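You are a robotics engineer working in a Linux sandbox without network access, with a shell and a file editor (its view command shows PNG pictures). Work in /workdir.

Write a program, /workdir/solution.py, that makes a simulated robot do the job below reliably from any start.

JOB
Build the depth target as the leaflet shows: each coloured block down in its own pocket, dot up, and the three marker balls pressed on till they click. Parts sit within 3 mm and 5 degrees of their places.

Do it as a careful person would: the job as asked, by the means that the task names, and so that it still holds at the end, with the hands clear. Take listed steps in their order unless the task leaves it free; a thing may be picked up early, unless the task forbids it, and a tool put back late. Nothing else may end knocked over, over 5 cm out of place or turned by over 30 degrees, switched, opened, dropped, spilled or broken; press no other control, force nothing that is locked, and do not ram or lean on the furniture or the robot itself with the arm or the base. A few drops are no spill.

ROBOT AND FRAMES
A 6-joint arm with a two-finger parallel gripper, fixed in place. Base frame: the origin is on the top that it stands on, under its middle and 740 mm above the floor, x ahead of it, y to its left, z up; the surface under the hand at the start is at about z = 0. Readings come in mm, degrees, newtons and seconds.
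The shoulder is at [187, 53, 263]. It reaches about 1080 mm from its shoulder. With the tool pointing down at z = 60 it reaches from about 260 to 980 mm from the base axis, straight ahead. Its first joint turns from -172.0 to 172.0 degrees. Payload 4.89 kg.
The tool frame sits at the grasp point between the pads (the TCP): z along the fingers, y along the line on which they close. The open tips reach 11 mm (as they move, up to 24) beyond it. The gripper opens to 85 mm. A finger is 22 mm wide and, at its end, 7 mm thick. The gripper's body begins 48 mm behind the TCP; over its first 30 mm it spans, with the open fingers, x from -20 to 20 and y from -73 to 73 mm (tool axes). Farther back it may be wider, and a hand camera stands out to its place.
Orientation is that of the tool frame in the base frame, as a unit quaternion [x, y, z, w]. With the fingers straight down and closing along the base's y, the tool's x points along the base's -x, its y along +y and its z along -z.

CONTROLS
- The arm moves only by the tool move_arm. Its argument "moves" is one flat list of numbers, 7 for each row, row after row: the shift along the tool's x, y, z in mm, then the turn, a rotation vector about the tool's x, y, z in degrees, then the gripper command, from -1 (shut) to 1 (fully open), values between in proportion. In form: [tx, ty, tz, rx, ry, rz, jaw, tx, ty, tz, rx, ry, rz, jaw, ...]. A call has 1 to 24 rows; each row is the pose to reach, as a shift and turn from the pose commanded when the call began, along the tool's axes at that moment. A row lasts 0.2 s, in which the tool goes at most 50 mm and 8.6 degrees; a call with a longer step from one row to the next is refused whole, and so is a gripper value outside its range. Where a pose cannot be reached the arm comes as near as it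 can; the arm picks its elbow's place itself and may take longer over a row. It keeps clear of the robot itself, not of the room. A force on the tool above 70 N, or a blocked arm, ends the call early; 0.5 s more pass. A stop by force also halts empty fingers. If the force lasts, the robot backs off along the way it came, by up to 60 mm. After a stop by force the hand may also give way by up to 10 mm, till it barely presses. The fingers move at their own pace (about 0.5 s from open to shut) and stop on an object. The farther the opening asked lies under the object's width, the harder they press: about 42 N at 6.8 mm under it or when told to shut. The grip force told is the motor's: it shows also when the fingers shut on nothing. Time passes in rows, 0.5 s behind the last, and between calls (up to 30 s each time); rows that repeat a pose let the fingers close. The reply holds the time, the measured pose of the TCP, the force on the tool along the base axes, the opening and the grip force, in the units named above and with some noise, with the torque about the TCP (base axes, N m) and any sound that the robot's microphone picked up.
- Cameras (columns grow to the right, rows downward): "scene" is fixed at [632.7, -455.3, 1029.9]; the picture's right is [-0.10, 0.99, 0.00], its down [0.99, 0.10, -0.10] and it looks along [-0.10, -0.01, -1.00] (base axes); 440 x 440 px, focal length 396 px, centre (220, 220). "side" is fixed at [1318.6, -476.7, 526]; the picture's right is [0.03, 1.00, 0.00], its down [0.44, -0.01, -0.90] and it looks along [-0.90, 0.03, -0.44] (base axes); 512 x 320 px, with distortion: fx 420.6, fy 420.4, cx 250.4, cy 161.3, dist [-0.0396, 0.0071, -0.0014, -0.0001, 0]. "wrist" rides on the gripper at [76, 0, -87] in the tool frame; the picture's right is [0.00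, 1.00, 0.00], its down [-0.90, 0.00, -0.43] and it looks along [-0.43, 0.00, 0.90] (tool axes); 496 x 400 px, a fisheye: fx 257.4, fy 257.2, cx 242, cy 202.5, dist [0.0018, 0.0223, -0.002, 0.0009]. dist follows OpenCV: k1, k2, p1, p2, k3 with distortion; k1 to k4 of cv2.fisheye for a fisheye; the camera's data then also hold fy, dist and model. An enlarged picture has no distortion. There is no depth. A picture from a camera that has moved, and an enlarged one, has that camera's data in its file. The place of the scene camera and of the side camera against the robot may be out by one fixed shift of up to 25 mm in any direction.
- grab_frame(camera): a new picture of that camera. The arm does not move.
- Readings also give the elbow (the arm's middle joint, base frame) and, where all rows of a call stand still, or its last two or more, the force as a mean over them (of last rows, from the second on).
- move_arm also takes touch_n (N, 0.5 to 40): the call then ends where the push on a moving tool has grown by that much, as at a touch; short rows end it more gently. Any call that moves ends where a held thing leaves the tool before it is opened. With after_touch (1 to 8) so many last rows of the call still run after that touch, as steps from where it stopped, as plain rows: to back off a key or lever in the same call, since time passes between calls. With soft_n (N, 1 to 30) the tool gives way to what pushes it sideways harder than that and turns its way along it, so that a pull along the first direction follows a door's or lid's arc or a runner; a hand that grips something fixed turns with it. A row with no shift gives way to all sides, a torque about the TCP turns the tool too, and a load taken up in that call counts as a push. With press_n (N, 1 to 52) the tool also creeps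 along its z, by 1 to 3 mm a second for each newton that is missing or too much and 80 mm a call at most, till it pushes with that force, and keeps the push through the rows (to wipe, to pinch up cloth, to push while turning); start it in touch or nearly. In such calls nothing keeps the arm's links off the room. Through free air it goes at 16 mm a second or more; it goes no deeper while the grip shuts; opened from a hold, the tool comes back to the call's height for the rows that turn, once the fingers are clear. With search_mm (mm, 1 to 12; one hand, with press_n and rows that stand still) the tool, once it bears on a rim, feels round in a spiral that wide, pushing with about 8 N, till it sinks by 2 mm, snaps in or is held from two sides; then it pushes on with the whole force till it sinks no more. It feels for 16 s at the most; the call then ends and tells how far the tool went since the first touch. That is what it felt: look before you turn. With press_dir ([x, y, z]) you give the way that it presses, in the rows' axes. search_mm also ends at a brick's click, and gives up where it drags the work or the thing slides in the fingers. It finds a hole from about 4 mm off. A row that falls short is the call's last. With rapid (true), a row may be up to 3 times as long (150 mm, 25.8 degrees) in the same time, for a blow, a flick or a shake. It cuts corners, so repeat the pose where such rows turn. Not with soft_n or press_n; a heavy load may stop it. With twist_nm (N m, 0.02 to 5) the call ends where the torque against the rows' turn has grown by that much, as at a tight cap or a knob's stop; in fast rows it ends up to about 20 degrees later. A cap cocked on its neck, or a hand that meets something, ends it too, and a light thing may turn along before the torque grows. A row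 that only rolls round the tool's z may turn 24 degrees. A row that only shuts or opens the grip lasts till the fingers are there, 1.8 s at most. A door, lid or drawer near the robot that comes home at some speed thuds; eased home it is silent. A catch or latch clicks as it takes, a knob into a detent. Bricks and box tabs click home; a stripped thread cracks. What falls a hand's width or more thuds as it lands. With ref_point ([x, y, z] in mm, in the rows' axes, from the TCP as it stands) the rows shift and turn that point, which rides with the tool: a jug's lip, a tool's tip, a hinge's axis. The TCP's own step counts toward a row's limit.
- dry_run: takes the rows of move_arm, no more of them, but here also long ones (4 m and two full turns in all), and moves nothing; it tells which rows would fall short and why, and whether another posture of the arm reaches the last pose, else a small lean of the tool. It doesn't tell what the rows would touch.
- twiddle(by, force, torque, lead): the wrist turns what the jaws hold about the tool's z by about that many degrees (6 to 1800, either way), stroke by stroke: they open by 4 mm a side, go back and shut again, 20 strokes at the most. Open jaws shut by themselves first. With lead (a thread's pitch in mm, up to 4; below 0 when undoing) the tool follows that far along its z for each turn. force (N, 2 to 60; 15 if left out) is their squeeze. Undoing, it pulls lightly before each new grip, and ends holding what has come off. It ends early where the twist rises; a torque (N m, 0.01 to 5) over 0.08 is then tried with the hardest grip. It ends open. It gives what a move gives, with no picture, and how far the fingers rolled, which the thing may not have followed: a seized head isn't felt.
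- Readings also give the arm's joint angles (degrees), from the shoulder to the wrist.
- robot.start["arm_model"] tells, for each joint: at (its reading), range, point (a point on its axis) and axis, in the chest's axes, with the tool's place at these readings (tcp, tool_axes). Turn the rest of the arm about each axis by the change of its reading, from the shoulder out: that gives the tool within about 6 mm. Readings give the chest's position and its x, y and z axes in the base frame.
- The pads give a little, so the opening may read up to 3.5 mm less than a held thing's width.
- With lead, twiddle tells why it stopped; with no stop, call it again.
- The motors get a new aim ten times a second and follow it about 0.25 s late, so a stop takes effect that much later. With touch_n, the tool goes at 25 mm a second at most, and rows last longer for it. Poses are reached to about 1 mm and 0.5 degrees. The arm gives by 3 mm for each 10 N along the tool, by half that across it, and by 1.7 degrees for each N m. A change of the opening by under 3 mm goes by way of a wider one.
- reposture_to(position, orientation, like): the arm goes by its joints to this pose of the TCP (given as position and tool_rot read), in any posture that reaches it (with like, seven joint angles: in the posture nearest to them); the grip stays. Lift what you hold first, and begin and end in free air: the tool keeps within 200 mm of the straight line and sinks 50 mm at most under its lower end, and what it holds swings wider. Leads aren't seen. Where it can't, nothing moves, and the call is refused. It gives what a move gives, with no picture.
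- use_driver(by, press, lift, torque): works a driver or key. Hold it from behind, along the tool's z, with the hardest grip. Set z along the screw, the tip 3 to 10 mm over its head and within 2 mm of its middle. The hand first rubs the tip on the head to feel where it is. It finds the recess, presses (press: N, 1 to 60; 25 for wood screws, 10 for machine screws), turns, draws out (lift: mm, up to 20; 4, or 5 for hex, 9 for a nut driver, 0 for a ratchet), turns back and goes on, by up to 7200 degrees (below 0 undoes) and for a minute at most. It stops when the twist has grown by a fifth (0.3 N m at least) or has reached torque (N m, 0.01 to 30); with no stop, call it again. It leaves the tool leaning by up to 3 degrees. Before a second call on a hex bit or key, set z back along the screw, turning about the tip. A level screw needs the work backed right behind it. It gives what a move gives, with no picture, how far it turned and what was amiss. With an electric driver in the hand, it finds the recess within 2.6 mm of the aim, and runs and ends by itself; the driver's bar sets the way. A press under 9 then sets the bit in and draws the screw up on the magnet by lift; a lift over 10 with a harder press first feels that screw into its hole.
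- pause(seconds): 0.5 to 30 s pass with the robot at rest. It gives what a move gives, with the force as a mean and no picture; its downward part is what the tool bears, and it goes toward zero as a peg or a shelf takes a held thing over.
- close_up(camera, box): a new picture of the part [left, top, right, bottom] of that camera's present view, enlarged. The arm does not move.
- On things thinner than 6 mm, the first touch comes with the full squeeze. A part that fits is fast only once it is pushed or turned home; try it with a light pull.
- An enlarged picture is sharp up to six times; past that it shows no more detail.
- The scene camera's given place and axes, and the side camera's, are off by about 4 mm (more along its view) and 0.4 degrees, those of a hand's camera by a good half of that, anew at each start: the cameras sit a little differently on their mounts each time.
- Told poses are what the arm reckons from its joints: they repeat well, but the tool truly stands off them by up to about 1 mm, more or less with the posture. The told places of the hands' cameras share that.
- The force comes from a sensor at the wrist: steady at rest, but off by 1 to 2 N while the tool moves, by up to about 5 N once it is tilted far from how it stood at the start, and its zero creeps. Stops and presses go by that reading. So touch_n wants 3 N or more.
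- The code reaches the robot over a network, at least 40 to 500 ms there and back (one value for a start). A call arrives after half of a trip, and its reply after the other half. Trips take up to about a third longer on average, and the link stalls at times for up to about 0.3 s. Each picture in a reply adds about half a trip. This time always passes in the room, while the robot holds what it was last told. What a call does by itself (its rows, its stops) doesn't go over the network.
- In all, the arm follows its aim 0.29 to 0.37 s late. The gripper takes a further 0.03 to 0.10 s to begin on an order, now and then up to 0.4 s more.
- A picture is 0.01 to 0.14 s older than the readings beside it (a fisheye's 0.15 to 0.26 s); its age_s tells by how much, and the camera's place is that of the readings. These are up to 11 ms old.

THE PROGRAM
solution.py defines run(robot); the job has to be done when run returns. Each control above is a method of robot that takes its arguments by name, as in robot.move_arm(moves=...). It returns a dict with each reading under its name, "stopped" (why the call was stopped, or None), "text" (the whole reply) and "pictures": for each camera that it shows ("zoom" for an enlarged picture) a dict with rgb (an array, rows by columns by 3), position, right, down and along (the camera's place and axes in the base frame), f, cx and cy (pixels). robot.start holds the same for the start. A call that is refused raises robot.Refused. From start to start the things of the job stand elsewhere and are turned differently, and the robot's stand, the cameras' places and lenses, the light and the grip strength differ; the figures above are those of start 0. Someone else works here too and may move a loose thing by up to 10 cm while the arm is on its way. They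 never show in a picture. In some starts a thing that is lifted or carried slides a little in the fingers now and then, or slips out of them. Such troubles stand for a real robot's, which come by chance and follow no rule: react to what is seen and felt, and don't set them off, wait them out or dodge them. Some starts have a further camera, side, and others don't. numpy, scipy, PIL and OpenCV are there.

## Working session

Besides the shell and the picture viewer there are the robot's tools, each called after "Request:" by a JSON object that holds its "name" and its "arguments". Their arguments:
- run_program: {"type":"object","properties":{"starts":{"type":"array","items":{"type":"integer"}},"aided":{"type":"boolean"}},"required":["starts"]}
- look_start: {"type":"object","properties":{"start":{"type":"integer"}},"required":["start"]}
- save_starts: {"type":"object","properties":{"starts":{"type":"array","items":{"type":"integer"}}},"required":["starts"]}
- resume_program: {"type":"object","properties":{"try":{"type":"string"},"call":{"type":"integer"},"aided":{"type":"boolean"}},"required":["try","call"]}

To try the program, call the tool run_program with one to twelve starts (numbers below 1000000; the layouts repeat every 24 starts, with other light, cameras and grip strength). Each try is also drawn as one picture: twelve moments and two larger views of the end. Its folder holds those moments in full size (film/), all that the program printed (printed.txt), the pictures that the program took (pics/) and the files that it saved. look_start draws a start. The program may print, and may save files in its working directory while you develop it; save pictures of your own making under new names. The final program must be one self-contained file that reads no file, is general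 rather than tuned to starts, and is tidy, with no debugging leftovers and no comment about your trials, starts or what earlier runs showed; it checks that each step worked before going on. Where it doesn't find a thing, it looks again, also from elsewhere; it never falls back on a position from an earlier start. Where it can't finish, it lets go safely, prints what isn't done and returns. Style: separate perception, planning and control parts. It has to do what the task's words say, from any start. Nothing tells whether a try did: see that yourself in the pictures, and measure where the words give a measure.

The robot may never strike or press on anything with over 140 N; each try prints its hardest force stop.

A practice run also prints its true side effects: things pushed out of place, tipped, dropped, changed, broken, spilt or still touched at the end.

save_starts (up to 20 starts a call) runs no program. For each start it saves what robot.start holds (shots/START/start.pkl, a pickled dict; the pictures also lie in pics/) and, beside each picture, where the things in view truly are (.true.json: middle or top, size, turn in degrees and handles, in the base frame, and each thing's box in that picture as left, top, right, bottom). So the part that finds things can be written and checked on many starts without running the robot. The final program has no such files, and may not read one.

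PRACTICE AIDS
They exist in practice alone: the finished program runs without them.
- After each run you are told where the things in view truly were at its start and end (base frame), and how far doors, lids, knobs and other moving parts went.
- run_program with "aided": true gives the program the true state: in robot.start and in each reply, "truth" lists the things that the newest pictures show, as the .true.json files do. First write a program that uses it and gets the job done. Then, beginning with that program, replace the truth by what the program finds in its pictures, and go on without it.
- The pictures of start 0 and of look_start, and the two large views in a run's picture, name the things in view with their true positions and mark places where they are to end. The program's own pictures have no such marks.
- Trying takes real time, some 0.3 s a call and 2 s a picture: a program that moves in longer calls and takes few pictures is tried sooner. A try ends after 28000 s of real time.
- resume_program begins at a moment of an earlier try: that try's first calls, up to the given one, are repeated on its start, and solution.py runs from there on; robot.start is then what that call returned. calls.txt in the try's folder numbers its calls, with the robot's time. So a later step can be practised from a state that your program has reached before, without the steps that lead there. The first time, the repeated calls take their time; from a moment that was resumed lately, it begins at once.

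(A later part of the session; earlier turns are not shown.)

Request:
{"name": "run_program", "arguments": {"starts": [23,2,6,15,13,0,1,10]}}

```text
start 23: the program ran to its end; ended at 1374 s after 645 calls; force stops 0; side effects: none; picture: runs/014_start23/film.png
truly, at the start (base frame, mm): target plate middle [765.0, -72.0, 45.0], turned 6.0 degrees; white block middle [932.0, -262.0, 16.0], turned -2.0 degrees; red block middle [652.0, -250.0, 27.0], turned -85.0 degrees; blue block middle [484.0, -173.0, 40.0], turned -76.0 degrees; yellow block middle [1009.0, -186.0, 34.0], turned 67.0 degrees; green block middle [386.0, 6.0, 18.0], turned -12.0 degrees; purple block middle [883.0, 88.0, 22.0], turned 28.0 degrees; orange block middle [1014.0, -87.0, 31.0], turned 128.0 degrees; teal block middle [797.0, -228.0, 18.0], turned -148.0 degrees; marker ball middle [945.0, -59.0, 24.0], turned 21.0 degrees; marker ball middle [453.0, -10.0, 24.0], turned 153.0 degrees; marker ball middle [501.0, 34.0, 24.0], turned 58.0 degrees; target kit board middle [720.0, -45.0, 5.0], turned -180.0 degrees
truly, at the end (base frame, mm): target plate middle [765.0, -72.0, 45.0], turned 6.0 degrees; white block middle [672.0, -51.0, 51.0], turned 6.0 degrees; red block middle [732.0, -45.0, 45.0], turned -84.0 degrees; blue block middle [792.0, -39.0, 48.0], turned 97.0 degrees; yellow block middle [851.0, -33.0, 42.0], turned -174.0 degrees; green block middle [679.0, -111.0, 36.0], turned 96.0 degrees; purple block middle [739.0, -105.0, 30.0], turned 6.0 degrees; orange block middle [798.0, -99.0, 39.0], turned -174.0 degrees; teal block middle [858.0, -92.0, 33.0], turned -84.0 degrees; marker ball middle [647.0, -1.0, 86.0], turned -56.0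 degrees; marker ball middle [866.0, 22.0, 71.0], turned -24.0 degrees; marker ball middle [833.0, -148.0, 56.0], turned 23.0 degrees; target kit board middle [720.0, -45.0, 5.0], turned -180.0 degrees; leaflet middle [813.0, -397.0, 133.0], turned -179.0 degrees
All parts are fitted.

start 2: the program ran to its end; ended at 1144 s after 572 calls; force stops 0; side effects: none; picture: runs/014_start2/film.png
truly, at the start (base frame, mm): target plate middle [520.0, -428.0, 45.0], turned 135.0 degrees; white block middle [849.0, -626.0, 15.0], turned -128.0 degrees; red block middle [511.0, -159.0, 37.0], turned -123.0 degrees; blue block middle [307.0, -228.0, 40.0], turned 172.0 degrees; yellow block middle [587.0, -737.0, 15.0], turned 121.0 degrees; green block middle [603.0, -266.0, 28.0], turned 37.0 degrees; purple block middle [655.0, -308.0, 22.0], turned 107.0 degrees; orange block middle [542.0, -646.0, 21.0], turned -126.0 degrees; teal block middle [332.0, -146.0, 15.0], turned 102.0 degrees; marker ball middle [756.0, -678.0, 14.0], turned -70.0 degrees; marker ball middle [781.0, -458.0, 24.0], turned -32.0 degrees; marker ball middle [570.0, -220.0, 24.0], turned 68.0 degrees; target kit board middle [548.0, -399.0, 5.0], turned 135.0 degrees
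truly, at the end (base frame, mm): target plate middle [520.0, -427.0, 45.0], turned 135.0 degrees; white block middle [562.0, -512.0, 51.0], turned 135.0 degrees; red block middle [520.0, -470.0, 45.0], turned 45.0 degrees; blue block middle [477.0, -427.0, 48.0], turned -135.0 degrees; yellow block middle [435.0, -385.0, 42.0], turned -45.0 degrees; green block middle [604.0, -470.0, 36.0], turned -135.0 degrees; purple block middle [563.0, -427.0, 30.0], turned 136.0 degrees; orange block middle [520.0, -385.0, 39.0], turned -45.0 degrees; teal block middle [477.0, -342.0, 33.0], turned 46.0 degrees; marker ball middle [539.0, -564.0, 86.0], turned 30.0 degrees; marker ball middle [383.0, -408.0, 71.0], turned -84.0 degrees; marker ball middle [536.0, -326.0, 56.0], turned 63.0 degrees; leaflet middle [386.0, -712.0, 133.0], turned 134.0 degrees; target kit board middle [548.0, -399.0, 5.0], turned 135.0 degrees
The purple block: it is no longer where it was.
The ball for the tall post: it is no longer where it was.
The ball for the middle post: it is no longer where it was.
All parts are fitted.

start 6: the program ran to its end; ended at 1937 s after 1021 calls; force stops 0; side effects: none; picture: runs/014_start6/film.png
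truly, at the start (base frame, mm): target plate middle [379.0, -498.0, 45.0], turned 135.0 degrees; white block middle [452.0, -684.0, 43.0], turned -58.0 degrees; red block middle [171.0, -293.0, 37.0], turned -160.0 degrees; blue block middle [151.0, -427.0, 40.0], turned 53.0 degrees; yellow block middle [495.0, -634.0, 34.0], turned -109.0 degrees; green block middle [315.0, -326.0, 28.0], turned -167.0 degrees; purple block middle [599.0, -767.0, 12.0], turned 95.0 degrees; orange block middle [649.0, -601.0, 31.0], turned -85.0 degrees; teal block middle [396.0, -257.0, 25.0], turned -31.0 degrees; marker ball middle [558.0, -418.0, 24.0], turned 112.0 degrees; marker ball middle [236.0, -176.0, 14.0], turned -160.0 degrees; marker ball middle [481.0, -298.0, 9.0], turned -64.0 degrees
truly, at the end (base frame, mm): target plate middle [379.0, -498.0, 45.0], turned 135.0 degrees; white block middle [421.0, -583.0, 51.0], turned 135.0 degrees; red block middle [378.0, -541.0, 45.0], turned 45.0 degrees; blue block middle [336.0, -498.0, 48.0], turned -135.0 degrees; yellow block middle [294.0, -456.0, 42.0], turned -45.0 degrees; green block middle [464.0, -541.0, 36.0], turned -134.0 degrees; purple block middle [421.0, -498.0, 30.0], turned 135.0 degrees; orange block middle [649.0, -601.0, 31.0], turned -85.0 degrees; teal block middle [336.0, -414.0, 38.0], turned 45.0 degrees; marker ball middle [558.0, -418.0, 24.0], turned 112.0 degrees; marker ball middle [236.0, -176.0, 14.0], turned -160.0 degrees; marker ball middle [481.0, -298.0, 9.0], turned -64.0 degrees; target kit board middle [407.0, -470.0, 5.0], turned 135.0 degrees; leaflet middle [221.0, -803.0, 133.0], turned 140.0 degrees
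The teal block: it is nowhere to be seen.
The teal block: it is nowhere to be seen.
The teal block: it is nowhere to be seen.
The teal block: it is nowhere to be seen.
The teal block: it is nowhere to be seen.
The teal block: it is nowhere to be seen.
The teal block: it is nowhere to be seen.
The teal block: it is nowhere to be seen.
The teal block: it is nowhere to be seen.
The teal block: it is nowhere to be seen.
The teal block: it is nowhere to be seen.
The teal block: it is nowhere to be seen.
The teal block: it is nowhere to be seen.
The teal block: it is nowhere to be seen.
The teal block: it is nowhere to be seen.
The teal block: it is nowhere to be seen.
The teal block: it is nowhere to be seen.
The teal block: it is nowhere to be seen.
The teal block: it is nowhere to be seen.
The teal block: it is nowhere to be seen.
The teal block: it is nowhere to be seen.
The teal block: it is nowhere to be seen.
The teal block: it is nowhere to be seen.
Stopping: the teal block could not be fitted.
Not done: teal block, orange block, ball for the tall post, ball for the middle post, ball for the short post

start 15: the program ran to its end; ended at 978 s after 514 calls; force stops 0; side effects: none; picture: runs/014_start15/film.png
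truly, at the start (base frame, mm): target plate middle [769.0, -134.0, 45.0], turned -180.0 degrees; white block middle [924.0, -297.0, 33.0], turned 51.0 degrees; red block middle [561.0, 46.0, 37.0], turned -1.0 degrees; blue block middle [447.0, -301.0, 15.0], turned 145.0 degrees; yellow block middle [1025.0, -153.0, 34.0], turned 149.0 degrees; green block middle [500.0, -87.0, 28.0], turned 148.0 degrees; purple block middle [947.0, -3.0, 22.0], turned 165.0 degrees; orange block middle [1003.0, -283.0, 21.0], turned -141.0 degrees; teal block middle [682.0, -275.0, 15.0], turned 111.0 degrees; marker ball middle [931.0, -56.0, 24.0], turned -162.0 degrees; marker ball middle [968.0, -184.0, 24.0], turned -80.0 degrees; marker ball middle [547.0, -147.0, 24.0], turned -72.0 degrees; target kit board middle [769.0, -94.0, 5.0], turned -180.0 degrees; leaflet middle [685.0, -438.0, 133.0], turned -179.0 degrees
truly, at the end (base frame, mm): target plate middle [769.0, -134.0, 45.0], turned -180.0 degrees; white block middle [858.0, -164.0, 51.0], turned 180.0 degrees; red block middle [799.0, -164.0, 45.0], turned 90.0 degrees; blue block middle [739.0, -164.0, 48.0], turned -90.0 degrees; yellow block middle [678.0, -164.0, 42.0], turned 0.0 degrees; green block middle [859.0, -104.0, 36.0], turned -90.0 degrees; purple block middle [799.0, -104.0, 30.0], turned -180.0 degrees; orange block middle [739.0, -104.0, 39.0], turned 0.0 degrees; teal block middle [679.0, -104.0, 33.0], turned 90.0 degrees; marker ball middle [709.0, -51.0, 56.0], turned -84.0 degrees; marker ball middle [659.0, -217.0, 71.0], turned -43.0 degrees; marker ball middle [879.0, -217.0, 86.0], turned -58.0 degrees; target kit board middle [769.0, -94.0, 5.0], turned -180.0 degrees; leaflet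 middle [685.0, -438.0, 133.0], turned -179.0 degrees
The ball for the short post: the hand met something on its way down.
All parts are fitted.

start 13: the program ran to its end; ended at 895 s after 471 calls; force stops 0; side effects: none; picture: runs/014_start13/film.png
truly, at the start (base frame, mm): target plate middle [670.0, -135.0, 45.0], turned 180.0 degrees; white block middle [1027.0, -191.0, 33.0], turned 25.0 degrees; red block middle [471.0, -67.0, 37.0], turned -30.0 degrees; blue block middle [314.0, 4.0, 16.0], turned 89.0 degrees; yellow block middle [725.0, -288.0, 24.0], turned 27.0 degrees; green block middle [338.0, -116.0, 22.0], turned 62.0 degrees; purple block middle [590.0, 3.0, 22.0], turned 132.0 degrees; orange block middle [858.0, -101.0, 31.0], turned 129.0 degrees; teal block middle [481.0, 44.0, 25.0], turned 118.0 degrees; marker ball middle [963.0, -131.0, 24.0], turned -136.0 degrees; marker ball middle [865.0, 44.0, 24.0], turned 158.0 degrees; marker ball middle [485.0, -254.0, 24.0], turned -10.0 degrees; leaflet middle [756.0, -467.0, 133.0], turned 179.0 degrees
truly, at the end (base frame, mm): target plate middle [670.0, -135.0, 45.0], turned 180.0 degrees; white block middle [760.0, -165.0, 51.0], turned 179.0 degrees; red block middle [700.0, -165.0, 45.0], turned 90.0 degrees; blue block middle [640.0, -165.0, 48.0], turned -90.0 degrees; yellow block middle [580.0, -165.0, 42.0], turned 0.0 degrees; green block middle [760.0, -105.0, 36.0], turned -90.0 degrees; purple block middle [700.0, -105.0, 30.0], turned 180.0 degrees; orange block middle [640.0, -105.0, 39.0], turned 0.0 degrees; teal block middle [580.0, -105.0, 33.0], turned 90.0 degrees; marker ball middle [780.0, -218.0, 86.0], turned -154.0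 degrees; marker ball middle [610.0, -52.0, 56.0], turned 140.0 degrees; marker ball middle [560.0, -218.0, 71.0], turned 12.0 degrees; target kit board middle [670.0, -95.0, 5.0], turned -180.0 degrees; leaflet middle [756.0, -467.0, 133.0], turned 179.0 degrees
The red block: it is no longer where it was.
All parts are fitted.

start 0: the program ran to its end; ended at 1253 s after 634 calls; force stops 0; side effects: none; picture: runs/014_start0/film.png
truly, at the start (base frame, mm): target plate middle [416.0, -570.0, 45.0], turned -53.0 degrees; white block middle [749.0, -631.0, 43.0], turned -107.0 degrees; red block middle [450.0, -365.0, 37.0], turned -155.0 degrees; blue block middle [258.0, -377.0, 40.0], turned -93.0 degrees; yellow block middle [482.0, -767.0, 34.0], turned 67.0 degrees; green block middle [364.0, -249.0, 28.0], turned 29.0 degrees; purple block middle [547.0, -369.0, 18.0], turned 113.0 degrees; orange block middle [626.0, -607.0, 31.0], turned 173.0 degrees; teal block middle [188.0, -543.0, 15.0], turned 42.0 degrees; marker ball middle [741.0, -712.0, 9.0], turned 52.0 degrees; marker ball middle [666.0, -661.0, 24.0], turned -102.0 degrees; marker ball middle [318.0, -668.0, 14.0], turned -169.0 degrees; target kit board middle [465.0, -532.0, 5.0], turned 137.0 degrees
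truly, at the end (base frame, mm): target plate middle [416.0, -570.0, 45.0], turned -53.0 degrees; white block middle [385.0, -480.0, 51.0], turned -53.0 degrees; red block middle [421.0, -528.0, 45.0], turned -143.0 degrees; blue block middle [457.0, -576.0, 48.0], turned 37.0 degrees; yellow block middle [494.0, -624.0, 42.0], turned 127.0 degrees; green block middle [338.0, -516.0, 36.0], turned 37.0 degrees; purple block middle [373.0, -564.0, 30.0], turned -53.0 degrees; orange block middle [410.0, -612.0, 39.0], turned 127.0 degrees; teal block middle [446.0, -660.0, 33.0], turned -143.0 degrees; marker ball middle [548.0, -608.0, 71.0], turned -119.0 degrees; marker ball middle [386.0, -668.0, 56.0], turned -126.0 degrees; marker ball middle [416.0, -432.0, 86.0], turned -27.0 degrees; target kit board middle [465.0, -532.0, 5.0], turned 137.0 degrees; leaflet middle [211.0, -750.0, 133.0], turned 136.0 degrees
All parts are fitted.

start 1: the program ran to its end; ended at 1185 s after 670 calls; force stops 0; side effects: none; picture: runs/014_start1/film.png
truly, at the start (base frame, mm): target plate middle [758.0, -83.0, 45.0], turned -1.0 degrees; white block middle [1013.0, -7.0, 43.0], turned 163.0 degrees; red block middle [570.0, -32.0, 37.0], turned -40.0 degrees; blue block middle [410.0, -229.0, 30.0], turned -108.0 degrees; yellow block middle [897.0, -249.0, 24.0], turned -147.0 degrees; green block middle [643.0, 83.0, 28.0], turned 124.0 degrees; purple block middle [993.0, -161.0, 22.0], turned 75.0 degrees; orange block middle [930.0, -96.0, 31.0], turned -85.0 degrees; teal block middle [379.0, 45.0, 15.0], turned 106.0 degrees; marker ball middle [595.0, 127.0, 24.0], turned 113.0 degrees; marker ball middle [662.0, -228.0, 14.0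], turned 164.0 degrees; marker ball middle [714.0, -229.0, 14.0], turned 50.0 degrees; leaflet middle [684.0, -398.0, 133.0], turned 180.0 degrees; target kit board middle [735.0, -26.0, 5.0], turned -179.0 degrees
truly, at the end (base frame, mm): target plate middle [758.0, -83.0, 45.0], turned -1.0 degrees; white block middle [668.0, -52.0, 51.0], turned -1.0 degrees; red block middle [728.0, -53.0, 45.0], turned -91.0 degrees; blue block middle [788.0, -53.0, 48.0], turned 89.0 degrees; yellow block middle [848.0, -54.0, 42.0], turned 179.0 degrees; green block middle [668.0, -112.0, 36.0], turned 90.0 degrees; purple block middle [727.0, -113.0, 30.0], turned -1.0 degrees; orange block middle [787.0, -113.0, 39.0], turned 179.0 degrees; teal block middle [847.0, -113.0, 33.0], turned -91.0 degrees; marker ball middle [868.0, -1.0, 71.0], turned -149.0 degrees; marker ball middle [648.0, 1.0, 86.0], turned 48.0 degrees; marker ball middle [817.0, -166.0, 56.0], turned 134.0 degrees; target kit board middle [735.0, -26.0, 5.0], turned -179.0 degrees; leaflet middle [684.0, -398.0, 133.0], turned 180.0 degrees
truly, parts that move: brown mailer left front ear turns from 90 (shut) to 0 (open) degrees: -0 at the start, -0 to -0 on the way, -0 at the end; brown mailer left outer wall turns from 90 (shut) to 0 (open) degrees: -0 at the start, -0 to -0 on the way, -0 at the end; brown mailer left back ear turns from 90 (shut) to 0 (open) degrees: 0 at the start, 0 to 0 on the way, 0 at the end; brown mailer left inner wall turns from 90 (shut) to 0 (open) degrees: 0 at the start, 0 to 0 on the way, 0 at the end
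The blue block: it is nowhere to be seen.
All parts are fitted.

start 10: the program ran to its end; ended at 1253 s after 668 calls; force stops 0; side effects: none; picture: runs/014_start10/film.png
truly, at the start (base frame, mm): target plate middle [602.0, -119.0, 45.0], turned 109.0 degrees; white block middle [894.0, 59.0, 43.0], turned -160.0 degrees; red block middle [428.0, -125.0, 37.0], turned -107.0 degrees; blue block middle [408.0, -220.0, 30.0], turned 44.0 degrees; yellow block middle [852.0, -127.0, 34.0], turned -177.0 degrees; green block middle [382.0, 28.0, 28.0], turned -139.0 degrees; purple block middle [922.0, -229.0, 12.0], turned -113.0 degrees; orange block middle [963.0, -99.0, 21.0], turned -118.0 degrees; teal block middle [363.0, -72.0, 25.0], turned -29.0 degrees; marker ball middle [939.0, 11.0, 14.0], turned 140.0 degrees; marker ball middle [553.0, 101.0, 24.0], turned 24.0 degrees; marker ball middle [401.0, 90.0, 24.0], turned 68.0 degrees; target kit board middle [620.0, -45.0, 5.0], turned 180.0 degrees
truly, at the end (base frame, mm): target plate middle [602.0, -119.0, 45.0], turned 108.0 degrees; white block middle [602.0, -214.0, 51.0], turned 109.0 degrees; red block middle [583.0, -157.0, 45.0], turned 18.0 degrees; blue block middle [564.0, -100.0, 48.0], turned -162.0 degrees; yellow block middle [545.0, -43.0, 42.0], turned -72.0 degrees; green block middle [659.0, -195.0, 36.0], turned -162.0 degrees; purple block middle [640.0, -138.0, 30.0], turned 109.0 degrees; orange block middle [621.0, -81.0, 39.0], turned -72.0 degrees; teal block middle [602.0, -24.0, 33.0], turned 19.0 degrees; marker ball middle [558.0, -250.0, 86.0], turned 107.0 degrees; marker ball middle [662.0, -36.0, 56.0], turned 6.0 degrees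; marker ball middle [488.0, -41.0, 71.0], turned 123.0 degrees; target kit board middle [620.0, -45.0, 5.0], turned -180.0 degrees; leaflet middle [589.0, -392.0, 133.0], turned -180.0 degrees
truly, parts that move: brown mailer left inner wall turns from 90 (shut) to 0 (open) degrees: 0 at the start, 0 to 0 on the way, 0 at the end
The red block: it is no longer where it was.
All parts are fitted.
```

```bash
cd /workdir && python dev/summ.py 014 | cut -c1-330; n=$(grep -n "DROP teal" runs/014_start6/log.txt | cut -d: -f1); sed -n "$n,$((n+40))p" runs/014_start6/log.txt | grep -v " #" | cut -c1-170 | head -16; n=$(grep -n "DROP blue" runs/014_start1/log.txt | cut -d: -f1); sed -n "$n,$((n+40))p" runs/014_start1/log.txt | grep -v " #" | cut -c1-170 | head -14
```

```text
014_start0 insp 31 calibr 0.94 fit_sh 0.88 fit_he 0.72 refit_ 0.91 searches 2.00 slips 7.00 fit_shB 0.78 fit_heB 0.71 review 0.84 reviewB 0.62 h 0.4..9.3 snaps 3
    661 survey | 1084 locate ball for the tall post | 1092 locate ball for the middle post
014_start1 insp 31 calibr 0.97 fit_sh 0.88 fit_he 0.78 refit_ 0.71 slips 9.00 searches 1.00 fit_shB 0.83 fit_heB 0.45 review 0.86 reviewB 0.73 h -0.0..9.2 snaps 3
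    315 survey | 336 blue: recover TROUBLE it is nowhere to be seen | 340 survey | 921 plan.rough_gra
014_start10 insp 33 calibr 0.97 fit_sh 0.11 fit_he 0.71 refit_ 0.92 searches 2.00 slips 8.00 fit_shB 0.89 fit_heB 0.77 review 0.84 reviewB 0.84 h -0.8..8.3 snaps 3
    148 red: it is no longer where it was | 779 survey
014_start13 insp 20 calibr 0.97 fit_sh 0.02 fit_he 0.81 refit_ 0.91 searches 3.00 slips 4.00 fit_shB 0.79 fit_heB 0.75 review 0.91 reviewB 0.86 h -0.2..10.2 snaps 3
    147 red: it is no longer where it was
014_start15 insp 25 calibr 0.97 fit_sh 0.87 fit_he 0.82 refit_ 0.91 slips 4.00 fit_shB 0.78 fit_heB 0.71 searches 1.00 review 0.85 reviewB 0.80 h 0.4..6.6 snaps 3
    199 survey | 605 plan.rough_gra | 816 ball short: the hand met something on its way down
014_start2 insp 28 calibr 0.98 fit_sh 0.80 fit_he 0.67 refit_ 0.92 searches 1.00 slips 4.00 fit_shB 0.00 fit_heB 0.75 review 0.86 reviewB 0.65 h 0.2..9.0 snaps 3
    481 purple: it is no longer where it was | 777 ball tall: it is no longer where it was | 864 ball middle: it is no longer where it was | 994 locate ball for the tall post
014_start23 insp 31 calibr 0.99 fit_sh 0.88 fit_he 0.74 slips 7.00 refit_ 0.98 fit_shB 0.79 fit_heB 0.69 review 0.89 reviewB 0.81 h -0.1..0.9 snaps 3
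    755 survey | 1004 plan.rough_gra
014_start6 insp 87 calibr 0.98 fit_sh 0.89 fit_he 0.78 refit_ 0.89 slips 3.00 h 0.4..1.4 snaps 0
    518 survey | 558 teal: recover TROUBLE it is nowhere to be seen | 562 survey | 602 teal: recover TROUBLE it is nowhere to be seen | 606 survey | 647 teal: recover TROUBLE it is nowhere to be seen | 651 survey | 692 teal: recover TROUBLE it is nowhere to be seen | 696 survey | 735 teal: recover TROUBLE it is nowhere to be see
DROP teal block [ 91. -26. 118.]
  _carry_to_seat TROUBLE it slipped out of the fingers
advance TROUBLE it slipped out of the fingers
recover 
  find teal block
    _try_places teal block (v99 v100) [ 335.2 -414.4   25. ] ([ 336.1 -414.7   33.4])
      candidates teal (v99 v100) [ 335.2 -414.4   25. ] -> ([ 334.7 -417.5   40.4] [ 331.8 -414.7   75.4] [ 331.8 -411.8  100.4]) 0.1s
      recognise teal [ 336.1 -414.7   33.4] (v99 v100) -> Fit(0.89 [335.6 -415.4 39.4 yaw46.0 lean67.4]) 0.7s
      inspect teal block [ 335.6 -415.4   39.4]
        recognise teal [ 335.6 -415.4   39.4] (v101) -> Fit(0.96 [338.8 -415.6 38.9 yaw-49.3 lean52.9]) 0.4s
        recognise teal [ 338.8 -415.6   38.9] (v101 v102) -> Fit(0.92 [336.8 -414.4 39.9 yaw42.5 lean53.2]) 0.5s
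        recognise teal [ 336.8 -414.4   39.9] (v101 v102 v103) -> Fit(0.93 [335.9 -415.4 38.1 yaw-46.0 lean66.1]) 0.9s
        recognise teal [ 335.9 -415.4   38.1] (v101 v102 v103 v104) -> Fit(0.83 [336.9 -414.6 40.0 yaw42.7 lean53.5]) 1.1s
        => False
      recognise teal [ 334.7 -417.5   40.4] (v99 v100) -> Fit(0.88 [335.6 -415.4 39.4 yaw45.9 lean67.4]) 0.5s
      inspect teal block [ 335.6 -415.4   39.4]
DROP blue block [-75. -22. 126.]
  _carry_to_seat TROUBLE it slipped out of the fingers
advance TROUBLE it slipped out of the fingers
recover 
  find blue block
    _try_places blue block (v58 v59) [ 681.8 -102.4   25. ] ()
      candidates blue (v58 v59) [ 681.8 -102.4   25. ] -> ([ 591.8 -130.4   22. ]) 0.1s
      recognise blue [ 591.8 -130.4   22. ] (v58 v59) -> Fit(0.86 [591.5 -129.5 25.6 yaw135.7 lean90.4]) 0.8s
      inspect blue block [ 591.5 -129.5   25.6]
        recognise blue [ 591.5 -129.5   25.6] (v60) -> Fit(0.83 [591.2 -130.6 27.0 yaw7.9 lean85.4]) 0.5s
        recognise blue [ 591.2 -130.6   27. ] (v60 v61) -> Fit(0.88 [591.4 -129.8 25.6 yaw-154.9 lean90.7]) 0.8s
        => True
      => True
advance blue block
```

```bash
cd /workdir && ls src dev && wc -l src/*.py && cat src/62_scout.py
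```

```text
dev:
bad1.pkl
bad2.pkl
bad3.pkl
bad4.pkl
basic.py
blk.pkl
build.py
cases013.pkl
collect.py
drop.py
ed.py
env.py
fitplate.py
look.py
mkworlds.py
mont.py
platecams.pkl
rect.py
summ.py
t_blk.py
t_cal.py
t_cases.py
t_col.py
t_dot.py
t_hand.py
t_held.py
t_kin.py
t_leaf.py
t_mc.py
t_plan.py
t_room.py
t_scene.py
t_slide.py
t_surv.py
t_why.py
t_z.py
tips.py
trace.py
worlds.pkl

src:
00_head.py
10_geometry.py
20_kit.py
30_robot.py
40_views.py
44_blocks.py
46_survey.py
50_routes.py
54_grasps.py
60_control.py
62_scout.py
64_fitter.py
70_job.py
    19 src/00_head.py
   159 src/10_geometry.py
   271 src/20_kit.py
    81 src/30_robot.py
   176 src/40_views.py
   138 src/44_blocks.py
   220 src/46_survey.py
   106 src/50_routes.py
   286 src/54_grasps.py
    91 src/60_control.py
   220 src/62_scout.py
   198 src/64_fitter.py
    50 src/70_job.py
  2015 total


# ======================================================================================================================
# Control: looking
# ======================================================================================================================

LOOKOUT_LEVEL, LOOKOUT_REACH = 400.0, 400.0
SURVEY_STATIONS, SURVEY_LINES = ((300, 300), (100, 200), (-100, -200), (-300, -300)), (0, 110, -110)
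PLATE_SEEN, PART_SEEN = 0.65, 0.66


class Scout:
    """Takes the cameras where they are needed and keeps the world up to date with what they show."""

    def __init__(self, robot, arm, world):
        self.robot, self.arm, self.world = robot, arm, world
        self.mount, self.lens = Mount(), Lens(robot.start["pictures"]["wrist"])
        self.survey_lines = itertools.cycle(SURVEY_LINES)

    def _view(self, picture, with_load):
        hand = hand_boxes(self.arm.width) + (self.arm.load if with_load else Boxes())
        return View(picture, self.mount, hand.grown(2).at(self.arm.tool))

    def wide(self):
        return self._view(self.robot.grab_frame(camera="wrist")["pictures"]["wrist"], True)

    def zoom(self, target, radius, with_load=True):
        """An enlarged view of what lies within the radius of the target."""
        camera = self.arm.tool @ CAMERA_MOUNT
        sight = unit(target - camera[:3, 3])
        side = unit(np.cross(sight, camera[:3, 1]))
        pixels = self.lens.project(carry(inverse(camera), around(target, side, np.cross(sight, side), radius, 12)[0]))
        box = np.clip([pixels.min(axis=0), pixels.max(axis=0)], 0, self.lens.size).astype(int)
        if np.ptp(box, axis=0).min() < 20:
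            return self.wide()
        return self._view(self.robot.close_up(camera="wrist", box=box.ravel().tolist())["pictures"]["zoom"], with_load)

    def blockers(self, part=None):
        """What may hide the part or the plate."""
        return self.world.things(part).grown(2) + self.world.room() + PLATE.slab.grown(-1).at(self.world.plate)

    def _look_from(self, target, directions, distance, part=None, **options):
        return self.arm.travel(viewpoints(self.arm.tool, target, directions, distance, self.world, part, **options))

    def _lookout(self, azimuth):
        """Takes the hand high above the table and near the shoulder, where it hides little."""
        tool = self.arm.tool
        self.arm.go_straight(shifted(tool, max(0, LOOKOUT_LEVEL - tool[2, 3]) * Z))
        place = SHOULDER * (1, 1, 0) + turn(Z * azimuth) @ (LOOKOUT_REACH, 0, LOOKOUT_LEVEL)
        self.arm.go_straight(pose(tool[:3, :3], place))

    def take_bearings(self):
        """Finds the plate, the board and the leaflet roughly."""
        first = heading(self.arm.tool[:3, 3] - SHOULDER)
        for azimuth in (first, first + 30, first - 30):
            self._lookout(azimuth)
            views = [View(self.robot.grab_frame(camera="scene")["pictures"]["scene"], Mount())]
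            plate = find_plate(views, views[0].eye)
            if plate.support > PLATE_SEEN:
                self.world.plate = shifted(plate.frame, (PLATE_LEVEL - plate.frame[2, 3]) * Z)
                if self._map_table(views):
                    return
        raise Trouble("the plate and its board were not found")

    def _map_table(self, views):
        world = self.world
        world.grey = board_grey(world.plate, views)
        board = find_board(world.plate, views, world.grey)
        if board is None:
            return False
        leaflet = find_leaflet(board, views, world.grey)
        world.board, world.leaflet = board, world.leaflet if leaflet is None else leaflet
        world.table = find_table(board, views, world.grey)
        return True

    def survey(self):
        """Enlarged and wide views of the whole table from high above, each time from other places."""
        board, close, wide = self.world.board, [], []
        yaw, line = heading(board[:3, 0]), next(self.survey_lines)
        for station, aim in SURVEY_STATIONS:
            target = carry(board, (aim, line / 2, 10))
            above = carry(board, (station, line, 500))
            for back in range(0, 400, 25):
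                sight = above - target + back * board[:3, 0] * np.sign((SHOULDER - above) @ board[:3, 0])
                if self._look_from(target, [unit(sight)], np.linalg.norm(sight), yaws=(yaw + 90, yaw - 90), sight=7):
                    break
            close.append(self.zoom(target, 275))
            if abs(station) < 200:
                wide.append(self.wide())
        return close, wide

    def _plate_views(self, yaws, radius=150):
        middle = self.world.plate[:3, 3]
        return [self.zoom(middle, radius) for yaw in yaws
                if self._look_from(middle, [direction_at(yaw, 15)], 300, yaws=(yaw, yaw + 20, yaw - 20))]

    def explore(self):
        """Measures the camera's mount, the plate and the table, and finds all parts."""
        world = self.world
        close, wide = self.survey()
        for first in (0, 60):
            views = self._plate_views(range(first, 360, 120))
            plate = calibrate(self.mount, find_plate(views, world.plate[:3, 3]).frame, views, Boxes())
            if plate.support > PLATE_SEEN:
                break
        else:
            raise Trouble("the plate could not be measured")
        world.plate = plate.frame
        self._map_table(close + wide)
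        self._find_parts(close)
        if any(part.frame is None for part in world.parts):
            self._find_parts(self.survey()[0])

    def _find_parts(self, views):
        """Looks for all parts whose place isn't known, the easiest first so that they don't get taken for others."""
        missing = [part for part in self.world.parts if part.frame is None]
        for part in sorted(missing, key=lambda part: COLOURS[part.shape.colour][1] < 0.2):
            self._try_places(part, views)

    def _try_places(self, part, views, near=None, first=()):
        """Goes through the places where the part may be, the promising ones first; tells whether it was found."""
        blockers, doubtful = self.blockers(), []
        for place in [*first, *candidates(part.shape, views, self.world, blockers, near)[:10]]:
            fit = recognise(part.shape, place, views, self.world, blockers)
            if fit.support < 0.62:
                doubtful.append((fit.support - 0.04 * len(doubtful), place))
            elif self.inspect(part, fit.frame[:3, 3]):
                return True
        return any(self.inspect(part, place) for _, place in sorted(doubtful, key=lambda item: -item[0])[:4])

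    def inspect(self, part, middle):
        """Measures a part near a point from close by and from several sides; tells whether it is there."""
        views, blockers, fit = [], self.blockers(part), None
        directions = [direction_at(azimuth, 30) for azimuth in range(0, 360, 30)]
        while len(views) < 4 and self._look_from(middle, directions, 230, part):
            views.append(self.zoom(middle, 66))
            fit = recognise(part.shape, middle, views, self.world, blockers)
            if fit.support < 0.35 and len(views) > 1:
                break
            directions = [d for d in directions if angle(d, views[-1].eye - middle) > 40]
            if fit.support > PART_SEEN:
                middle = fit.frame[:3, 3]
                if not part.is_ball and dot_vote(part.shape, fit.frame, views, blockers) == 0:
                    directions = [direction_at(heading(fit.frame[:3, 2]) + side, 45) for side in (0, 180, 25, 205)]
                elif len(views) > 1:
                    part.frame = fit.frame
                    return True
        return False

    def find(self, part):
        """Finds a part again: around where it was, at its seat if that is near, and at last anywhere on the table."""
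        old, part.frame = part.frame, None
        if old is not None:
            middle, seat = old[:3, 3] * (1, 1, 0) + 25 * Z, (self.world.plate @ part.seat)[:3, 3]
            views = [self.zoom(middle, 170) for yaws in ((0, 60, 120), (180, 240, 300))
                     if self._look_from(middle, [direction_at(yaw, 12) for yaw in yaws], 350)]
            if self._try_places(part, views, middle, [seat] if np.linalg.norm((seat - middle)[:2]) < 40 else []):
                return
        if not self._try_places(part, self.survey()[0]):
            raise Trouble("it is nowhere to be seen")

    def locate(self, part):
        """Measures a part where it should be, or else finds it again."""
        if not self.inspect(part, part.frame[:3, 3]):
            self.find(part)

    def confirm(self, part):
        """Tells whether the part is still where it was seen, and corrects its pose by the view from here."""
        views = [self.zoom(part.frame[:3, 3], part.shape.foot + 32)]
        fit = fit_shape(part.shape, part.frame, views, self.blockers(part), (2, 1.5, 1, 1), (1, 1, 0.3, 1, 1, 2))
        there = fit.support > PART_SEEN and max(difference(fit.frame, part.frame)) < 4
        if there:
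            part.frame = fit.frame
        return there

    def measure_held(self):
        """Measures how the held part sits between the fingers, unless it is only roughly pinched."""
        arm = self.arm
        if not arm.grasp.hold:
            return
        frame = arm.tool @ arm.grasp.held
        views = [self.zoom(frame[:3, 3], arm.part.shape.foot + 28, with_load=False)]
        fit = fit_held(arm.part.shape, arm.tool, arm.grasp.held, views, self.blockers(arm.part))
        if fit.support > 0.45:
            arm.grasp = Grasp(inverse(arm.tool) @ fit.frame, arm.grasp.width, arm.grasp.hold)

    def check_plate(self):
        """Corrects the plate's pose by the view from here; tells whether it was still about where it had been."""
        world = self.world
        fit = refit_plate(world.plate, [self.zoom(world.plate[:3, 3], 150)], self.blockers(self.arm.part))
        if fit.support > PLATE_SEEN:
            world.move_plate(fit.frame)
        return fit.support > PLATE_SEEN

    def find_plate_again(self):
        views = self._plate_views((0, 120, 240))
        fit = find_plate(views, self.world.plate[:3, 3])
        if fit.support < 0.5:
            raise Trouble("the plate is no longer to be seen")
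        self.world.move_plate(fit.frame)
        self.world.move_plate(refit_plate(fit.frame, views, self.blockers(self.arm.part)).frame)

    def review(self):
        """Looks at the finished work from several sides, and notes which parts are no longer in their seats."""
        world = self.world
        views = self._plate_views((0, 120, 240), 175)
        plate = refit_plate(world.plate, views, self.blockers())
        if plate.support > PLATE_SEEN:
            world.move_plate(plate.frame)
        else:
            self.find_plate_again()
        for part in world.parts:
            blockers = self.blockers(part)
            fit = fit_shape(part.shape, part.frame, views, blockers, (3, 2, 1.5, 1), (3, 3, 3, 2, 2, 2))
            part.frame = fit.frame
            dot_up = part.is_ball or dot_vote(part.shape, fit.frame, views, blockers) > 0
            if not (fit.support > PART_SEEN and dot_up and world.is_seated(part)):
                part.fitted = False
                self.locate(part)
                part.fitted = world.is_seated(part)
```

```bash
cd /workdir && cat src/64_fitter.py src/70_job.py
```

```text
# ======================================================================================================================
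# Control: handling the parts
# ======================================================================================================================

HOVER, PARKING_LEVEL = 10.0, 180.0


class Fitter:
    """Picks parts up and takes them to their seats."""

    def __init__(self, arm, scout, world):
        self.arm, self.scout, self.world = arm, scout, world
        self.handled = None

    def advance(self, part):
        """One handling that brings the part on: into its seat, or onto the board in a better pose, or into the open."""
        self.handled = part
        if part.frame is None:
            self.scout.find(part)
        elif self._pick(part):
            self._put(part)
        elif neighbour := in_the_way(self.world, part, self.arm.tool):
            self._clear_away(neighbour)
            part.missed.clear()
            self._clear_away(part)
        else:
            part.missed.clear()
            raise Trouble("the hand has no room to grasp it")

    def recover(self):
        """After a trouble: sets down what is held, gets the hand clear and looks where the part has got to."""
        arm, part = self.arm, self.handled
        if arm.still_holds():
            arm.go_straight(shifted(arm.tool, LIFT * Z), 12)
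            self.scout.measure_held()
            self._set_down(part)
        else:
            self._withdraw()
            self.scout.find(part)
            self._is_home(part)

    def clear_hand(self):
        """Sets down what is still held, on the spot if there is no better place, and lifts the hand off the work."""
        arm = self.arm
        if arm.still_holds():
            with contextlib.suppress(Trouble):
                self.recover()
        if arm.part is not None:
            arm.feel(shifted(arm.tool, -arm.tool[2, 3] * Z), 3, 4)
            self._release()
        self._withdraw()
        arm.go_straight(lifted(arm.tool, arm.width, Boxes(), PARKING_LEVEL))

    def _is_home(self, part):
        """Notes and tells whether the part is fitted: seen in its seat, and a ball also heard to click."""
        part.fitted = self.world.is_seated(part) and (self.arm.clicked or not part.is_ball)
        return part.fitted

    def _clear_away(self, part):
        """Moves a part to a free spot, if the hand has room to grasp it."""
        self.handled = part
        if self._pick(part):
            self._set_down(part)

    def _put(self, part):
        """Puts the held part into its seat, or on the board if it is held unfit for that."""
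        seat = self._carry_to_seat(part)
        if seat is None:
            self._set_down(part)
            return
        (self._press_ball if part.is_ball else self._insert_block)(seat)
        self._release()
        part.frame = self.world.plate @ seat
        if not self.scout.confirm(part):
            self.scout.locate(part)
        if not self._is_home(part):
            raise Trouble("it isn't seen in its seat")

    def _pick(self, part):
        """Goes to the part, makes sure that it is still there, and lifts it; tells whether there was room for that."""
        arm = self.arm
        choice = choose_grasp(self.world, part, arm.tool)
        if choice is None:
            return False
        grasp, arm.opening = choice
        part.missed.append(grasp.tool(part.frame))
        if not arm.travel([backed(grasp.tool(part.frame), APPROACH)], arm.opening):
            raise Trouble("there is no clear way to it")
        if not self.scout.confirm(part):
            raise Trouble("it is no longer where it was")
        self._close_on(grasp.tool(part.frame))
        if not (grasp.width - 5 if grasp.hold else BALL_RADIUS) < arm.width < grasp.width + 2:
            raise Trouble(f"the fingers closed to {arm.width} mm instead of {grasp.width:.0f}")
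        arm.part, arm.clicked = part, False
        arm.grasp = Grasp(inverse(arm.tool) @ part.frame, grasp.width if grasp.hold else arm.width, grasp.hold)
        part.fitted, part.missed = False, []
        arm.go_straight(shifted(arm.tool, LIFT * Z), 12)
        self.scout.measure_held()
        return True

    def _close_on(self, tool):
        """Feels its way to the tool's pose and shuts the fingers there."""
        arm = self.arm
        arm.go_straight(backed(tool, APPROACH - 10))
        if arm.feel(backed(tool, 8), 5, 5) or arm.feel(tool, 4, 2):
            if difference(arm.tool, tool)[0] > 2.5:
                raise Trouble("the hand met something on its way down")
            arm.go_straight(shifted(arm.tool, 1.0 * Z))
        arm.set_opening(0)

    def _withdraw(self):
        """Opens fingers that are closed on something, and draws the hand back."""
        arm = self.arm
        if arm.opening == 0 and arm.width > 2:
            arm.set_opening(min(arm.width + TIGHT_JAW_ROOM, JAW_SPAN))
        if arm.tool[2, 3] < TRAVEL_LEVEL + APPROACH:
            arm.go_straight(backed(arm.tool, APPROACH), 15)

    def _release(self):
        arm = self.arm
        arm.part.frame, arm.part = arm.tool @ arm.grasp.held, None
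        self._withdraw()

    def _carry_over(self, frame, height):
        if not self.arm.travel([shifted(self.arm.grasp.tool(frame), height * Z)]):
            raise Trouble("there is no clear way to carry it")

    def _set_down(self, part):
        arm = self.arm
        frame = Planner(self.world, part, arm.tool, SLACK).resting_place(arm.grasp)
        if frame is None:
            raise Trouble("there is no place to set it down")
        self._carry_over(frame, LIFT)
        self.scout.measure_held()
        arm.go_straight(shifted(arm.grasp.tool(frame), 15 * Z))
        arm.feel(shifted(arm.grasp.tool(frame), -4 * Z), 3, 1.5)
        self._release()
        part.laid = lean(frame) > 45
        self.scout.locate(part)

    def _carry_to_seat(self, part):
        """Takes the held part high over its seat and returns that in the plate's frame; None if it is held unfit."""
        arm, world = self.arm, self.world
        for attempt in range(4):
            frame = Planner(world, part, arm.tool, SLACK).seat(arm.grasp)[1]
            if frame is None:
                return None
            seat, planned = inverse(world.plate) @ frame, arm.grasp.tool(frame)
            self._carry_over(frame, TRAVEL_LEVEL - lowest(part.shape, frame))
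            if not self.scout.check_plate() and attempt == 0:
                self.scout.find_plate_again()
            self.scout.measure_held()
            if max(difference(planned, self._over(seat, 0))) < 5 and difference(arm.tool, planned)[1] < 5:
                return seat
        raise Trouble("it could not be brought over its seat")

    def _over(self, seat, height):
        """The tool's pose that has the held part so high above its seat."""
        return self.arm.grasp.tool(self.world.plate @ shifted(seat, height * Z))

    def _height(self, seat):
        """Looks how far the held part is above its seat."""
        self.scout.measure_held()
        return (inverse(self.world.plate) @ self.arm.tool @ self.arm.grasp.held)[2, 3] - seat[2, 3]

    def _line_up(self, seat, entry):
        """Lowers the held part till it is just above the pocket's rim or the pin's tip, and lines it up by sight."""
        arm = self.arm
        if arm.feel(self._over(seat, entry + HOVER), 5, 5):
            raise Trouble("it met something on its way down")
        self.scout.check_plate()
        self.scout.measure_held()
        if difference(arm.tool, self._over(seat, 0))[1] > 8:
            raise Trouble("it turned between the fingers")
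        arm.go_straight(self._over(seat, entry + 0.4 * HOVER))

    def _insert_block(self, seat):
        arm = self.arm
        self._line_up(seat, POCKET_DEPTH)
        arm.feel(self._over(seat, -5), 6, 1.5)
        if self._height(seat) > 2.5:
            arm.press(12, -self.world.plate[:3, 2], search_mm=3)
            if self._height(seat) > 5:
                raise Trouble("it didn't go down into its pocket")

    def _press_ball(self, seat):
        arm = self.arm
        self._line_up(seat, PIN_LENGTH)
        arm.feel(self._over(seat, -5), 5, 1.5)
        if not arm.clicked and self._height(seat) > 4:
            arm.press(9, -self.world.plate[:3, 2], search_mm=4)
        for force in (8, 14):
            if not arm.clicked:
                arm.feel(shifted(arm.tool, -5 * self.world.plate[:3, 2]), force, 1)
        if not arm.clicked:
            raise Trouble("it didn't click onto its post")


# ======================================================================================================================
# The job
# ======================================================================================================================

TRIES, REVIEWS = 24, 3


def fit_all(world, fitter):
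    """Fits the parts in the leaflet's order, sorting out each trouble before going on."""
    tries, upset = collections.Counter(), False
    while part := next((part for part in world.parts if not part.fitted), None):
        tries[part] += 1
        if tries[part] > TRIES:
            raise Trouble(f"the {part.name} could not be fitted")
        try:
            if upset:
                fitter.recover()
            else:
                fitter.advance(part)
            upset = False
        except Trouble as trouble:
            print(f"The {fitter.handled.name}: {trouble}.")
            upset = True


def build_target(world, scout, fitter):
    scout.take_bearings()
    scout.explore()
    for _ in range(REVIEWS):
        fit_all(world, fitter)
        with contextlib.suppress(Trouble):
            scout.review()
        if all(part.fitted for part in world.parts):
            return


def run(robot):
    world = World()
    arm = Arm(robot, world)
    scout = Scout(robot, arm, world)
    fitter = Fitter(arm, scout, world)
    for step in (functools.partial(build_target, world, scout, fitter), fitter.clear_hand):
        try:
            step()
        except (Trouble, robot.Refused) as trouble:
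            print(f"Stopping: {trouble}.")
    left = [part.name for part in world.parts if not part.fitted]
    print("Not done: " + ", ".join(left) if left else "All parts are fitted.")
```

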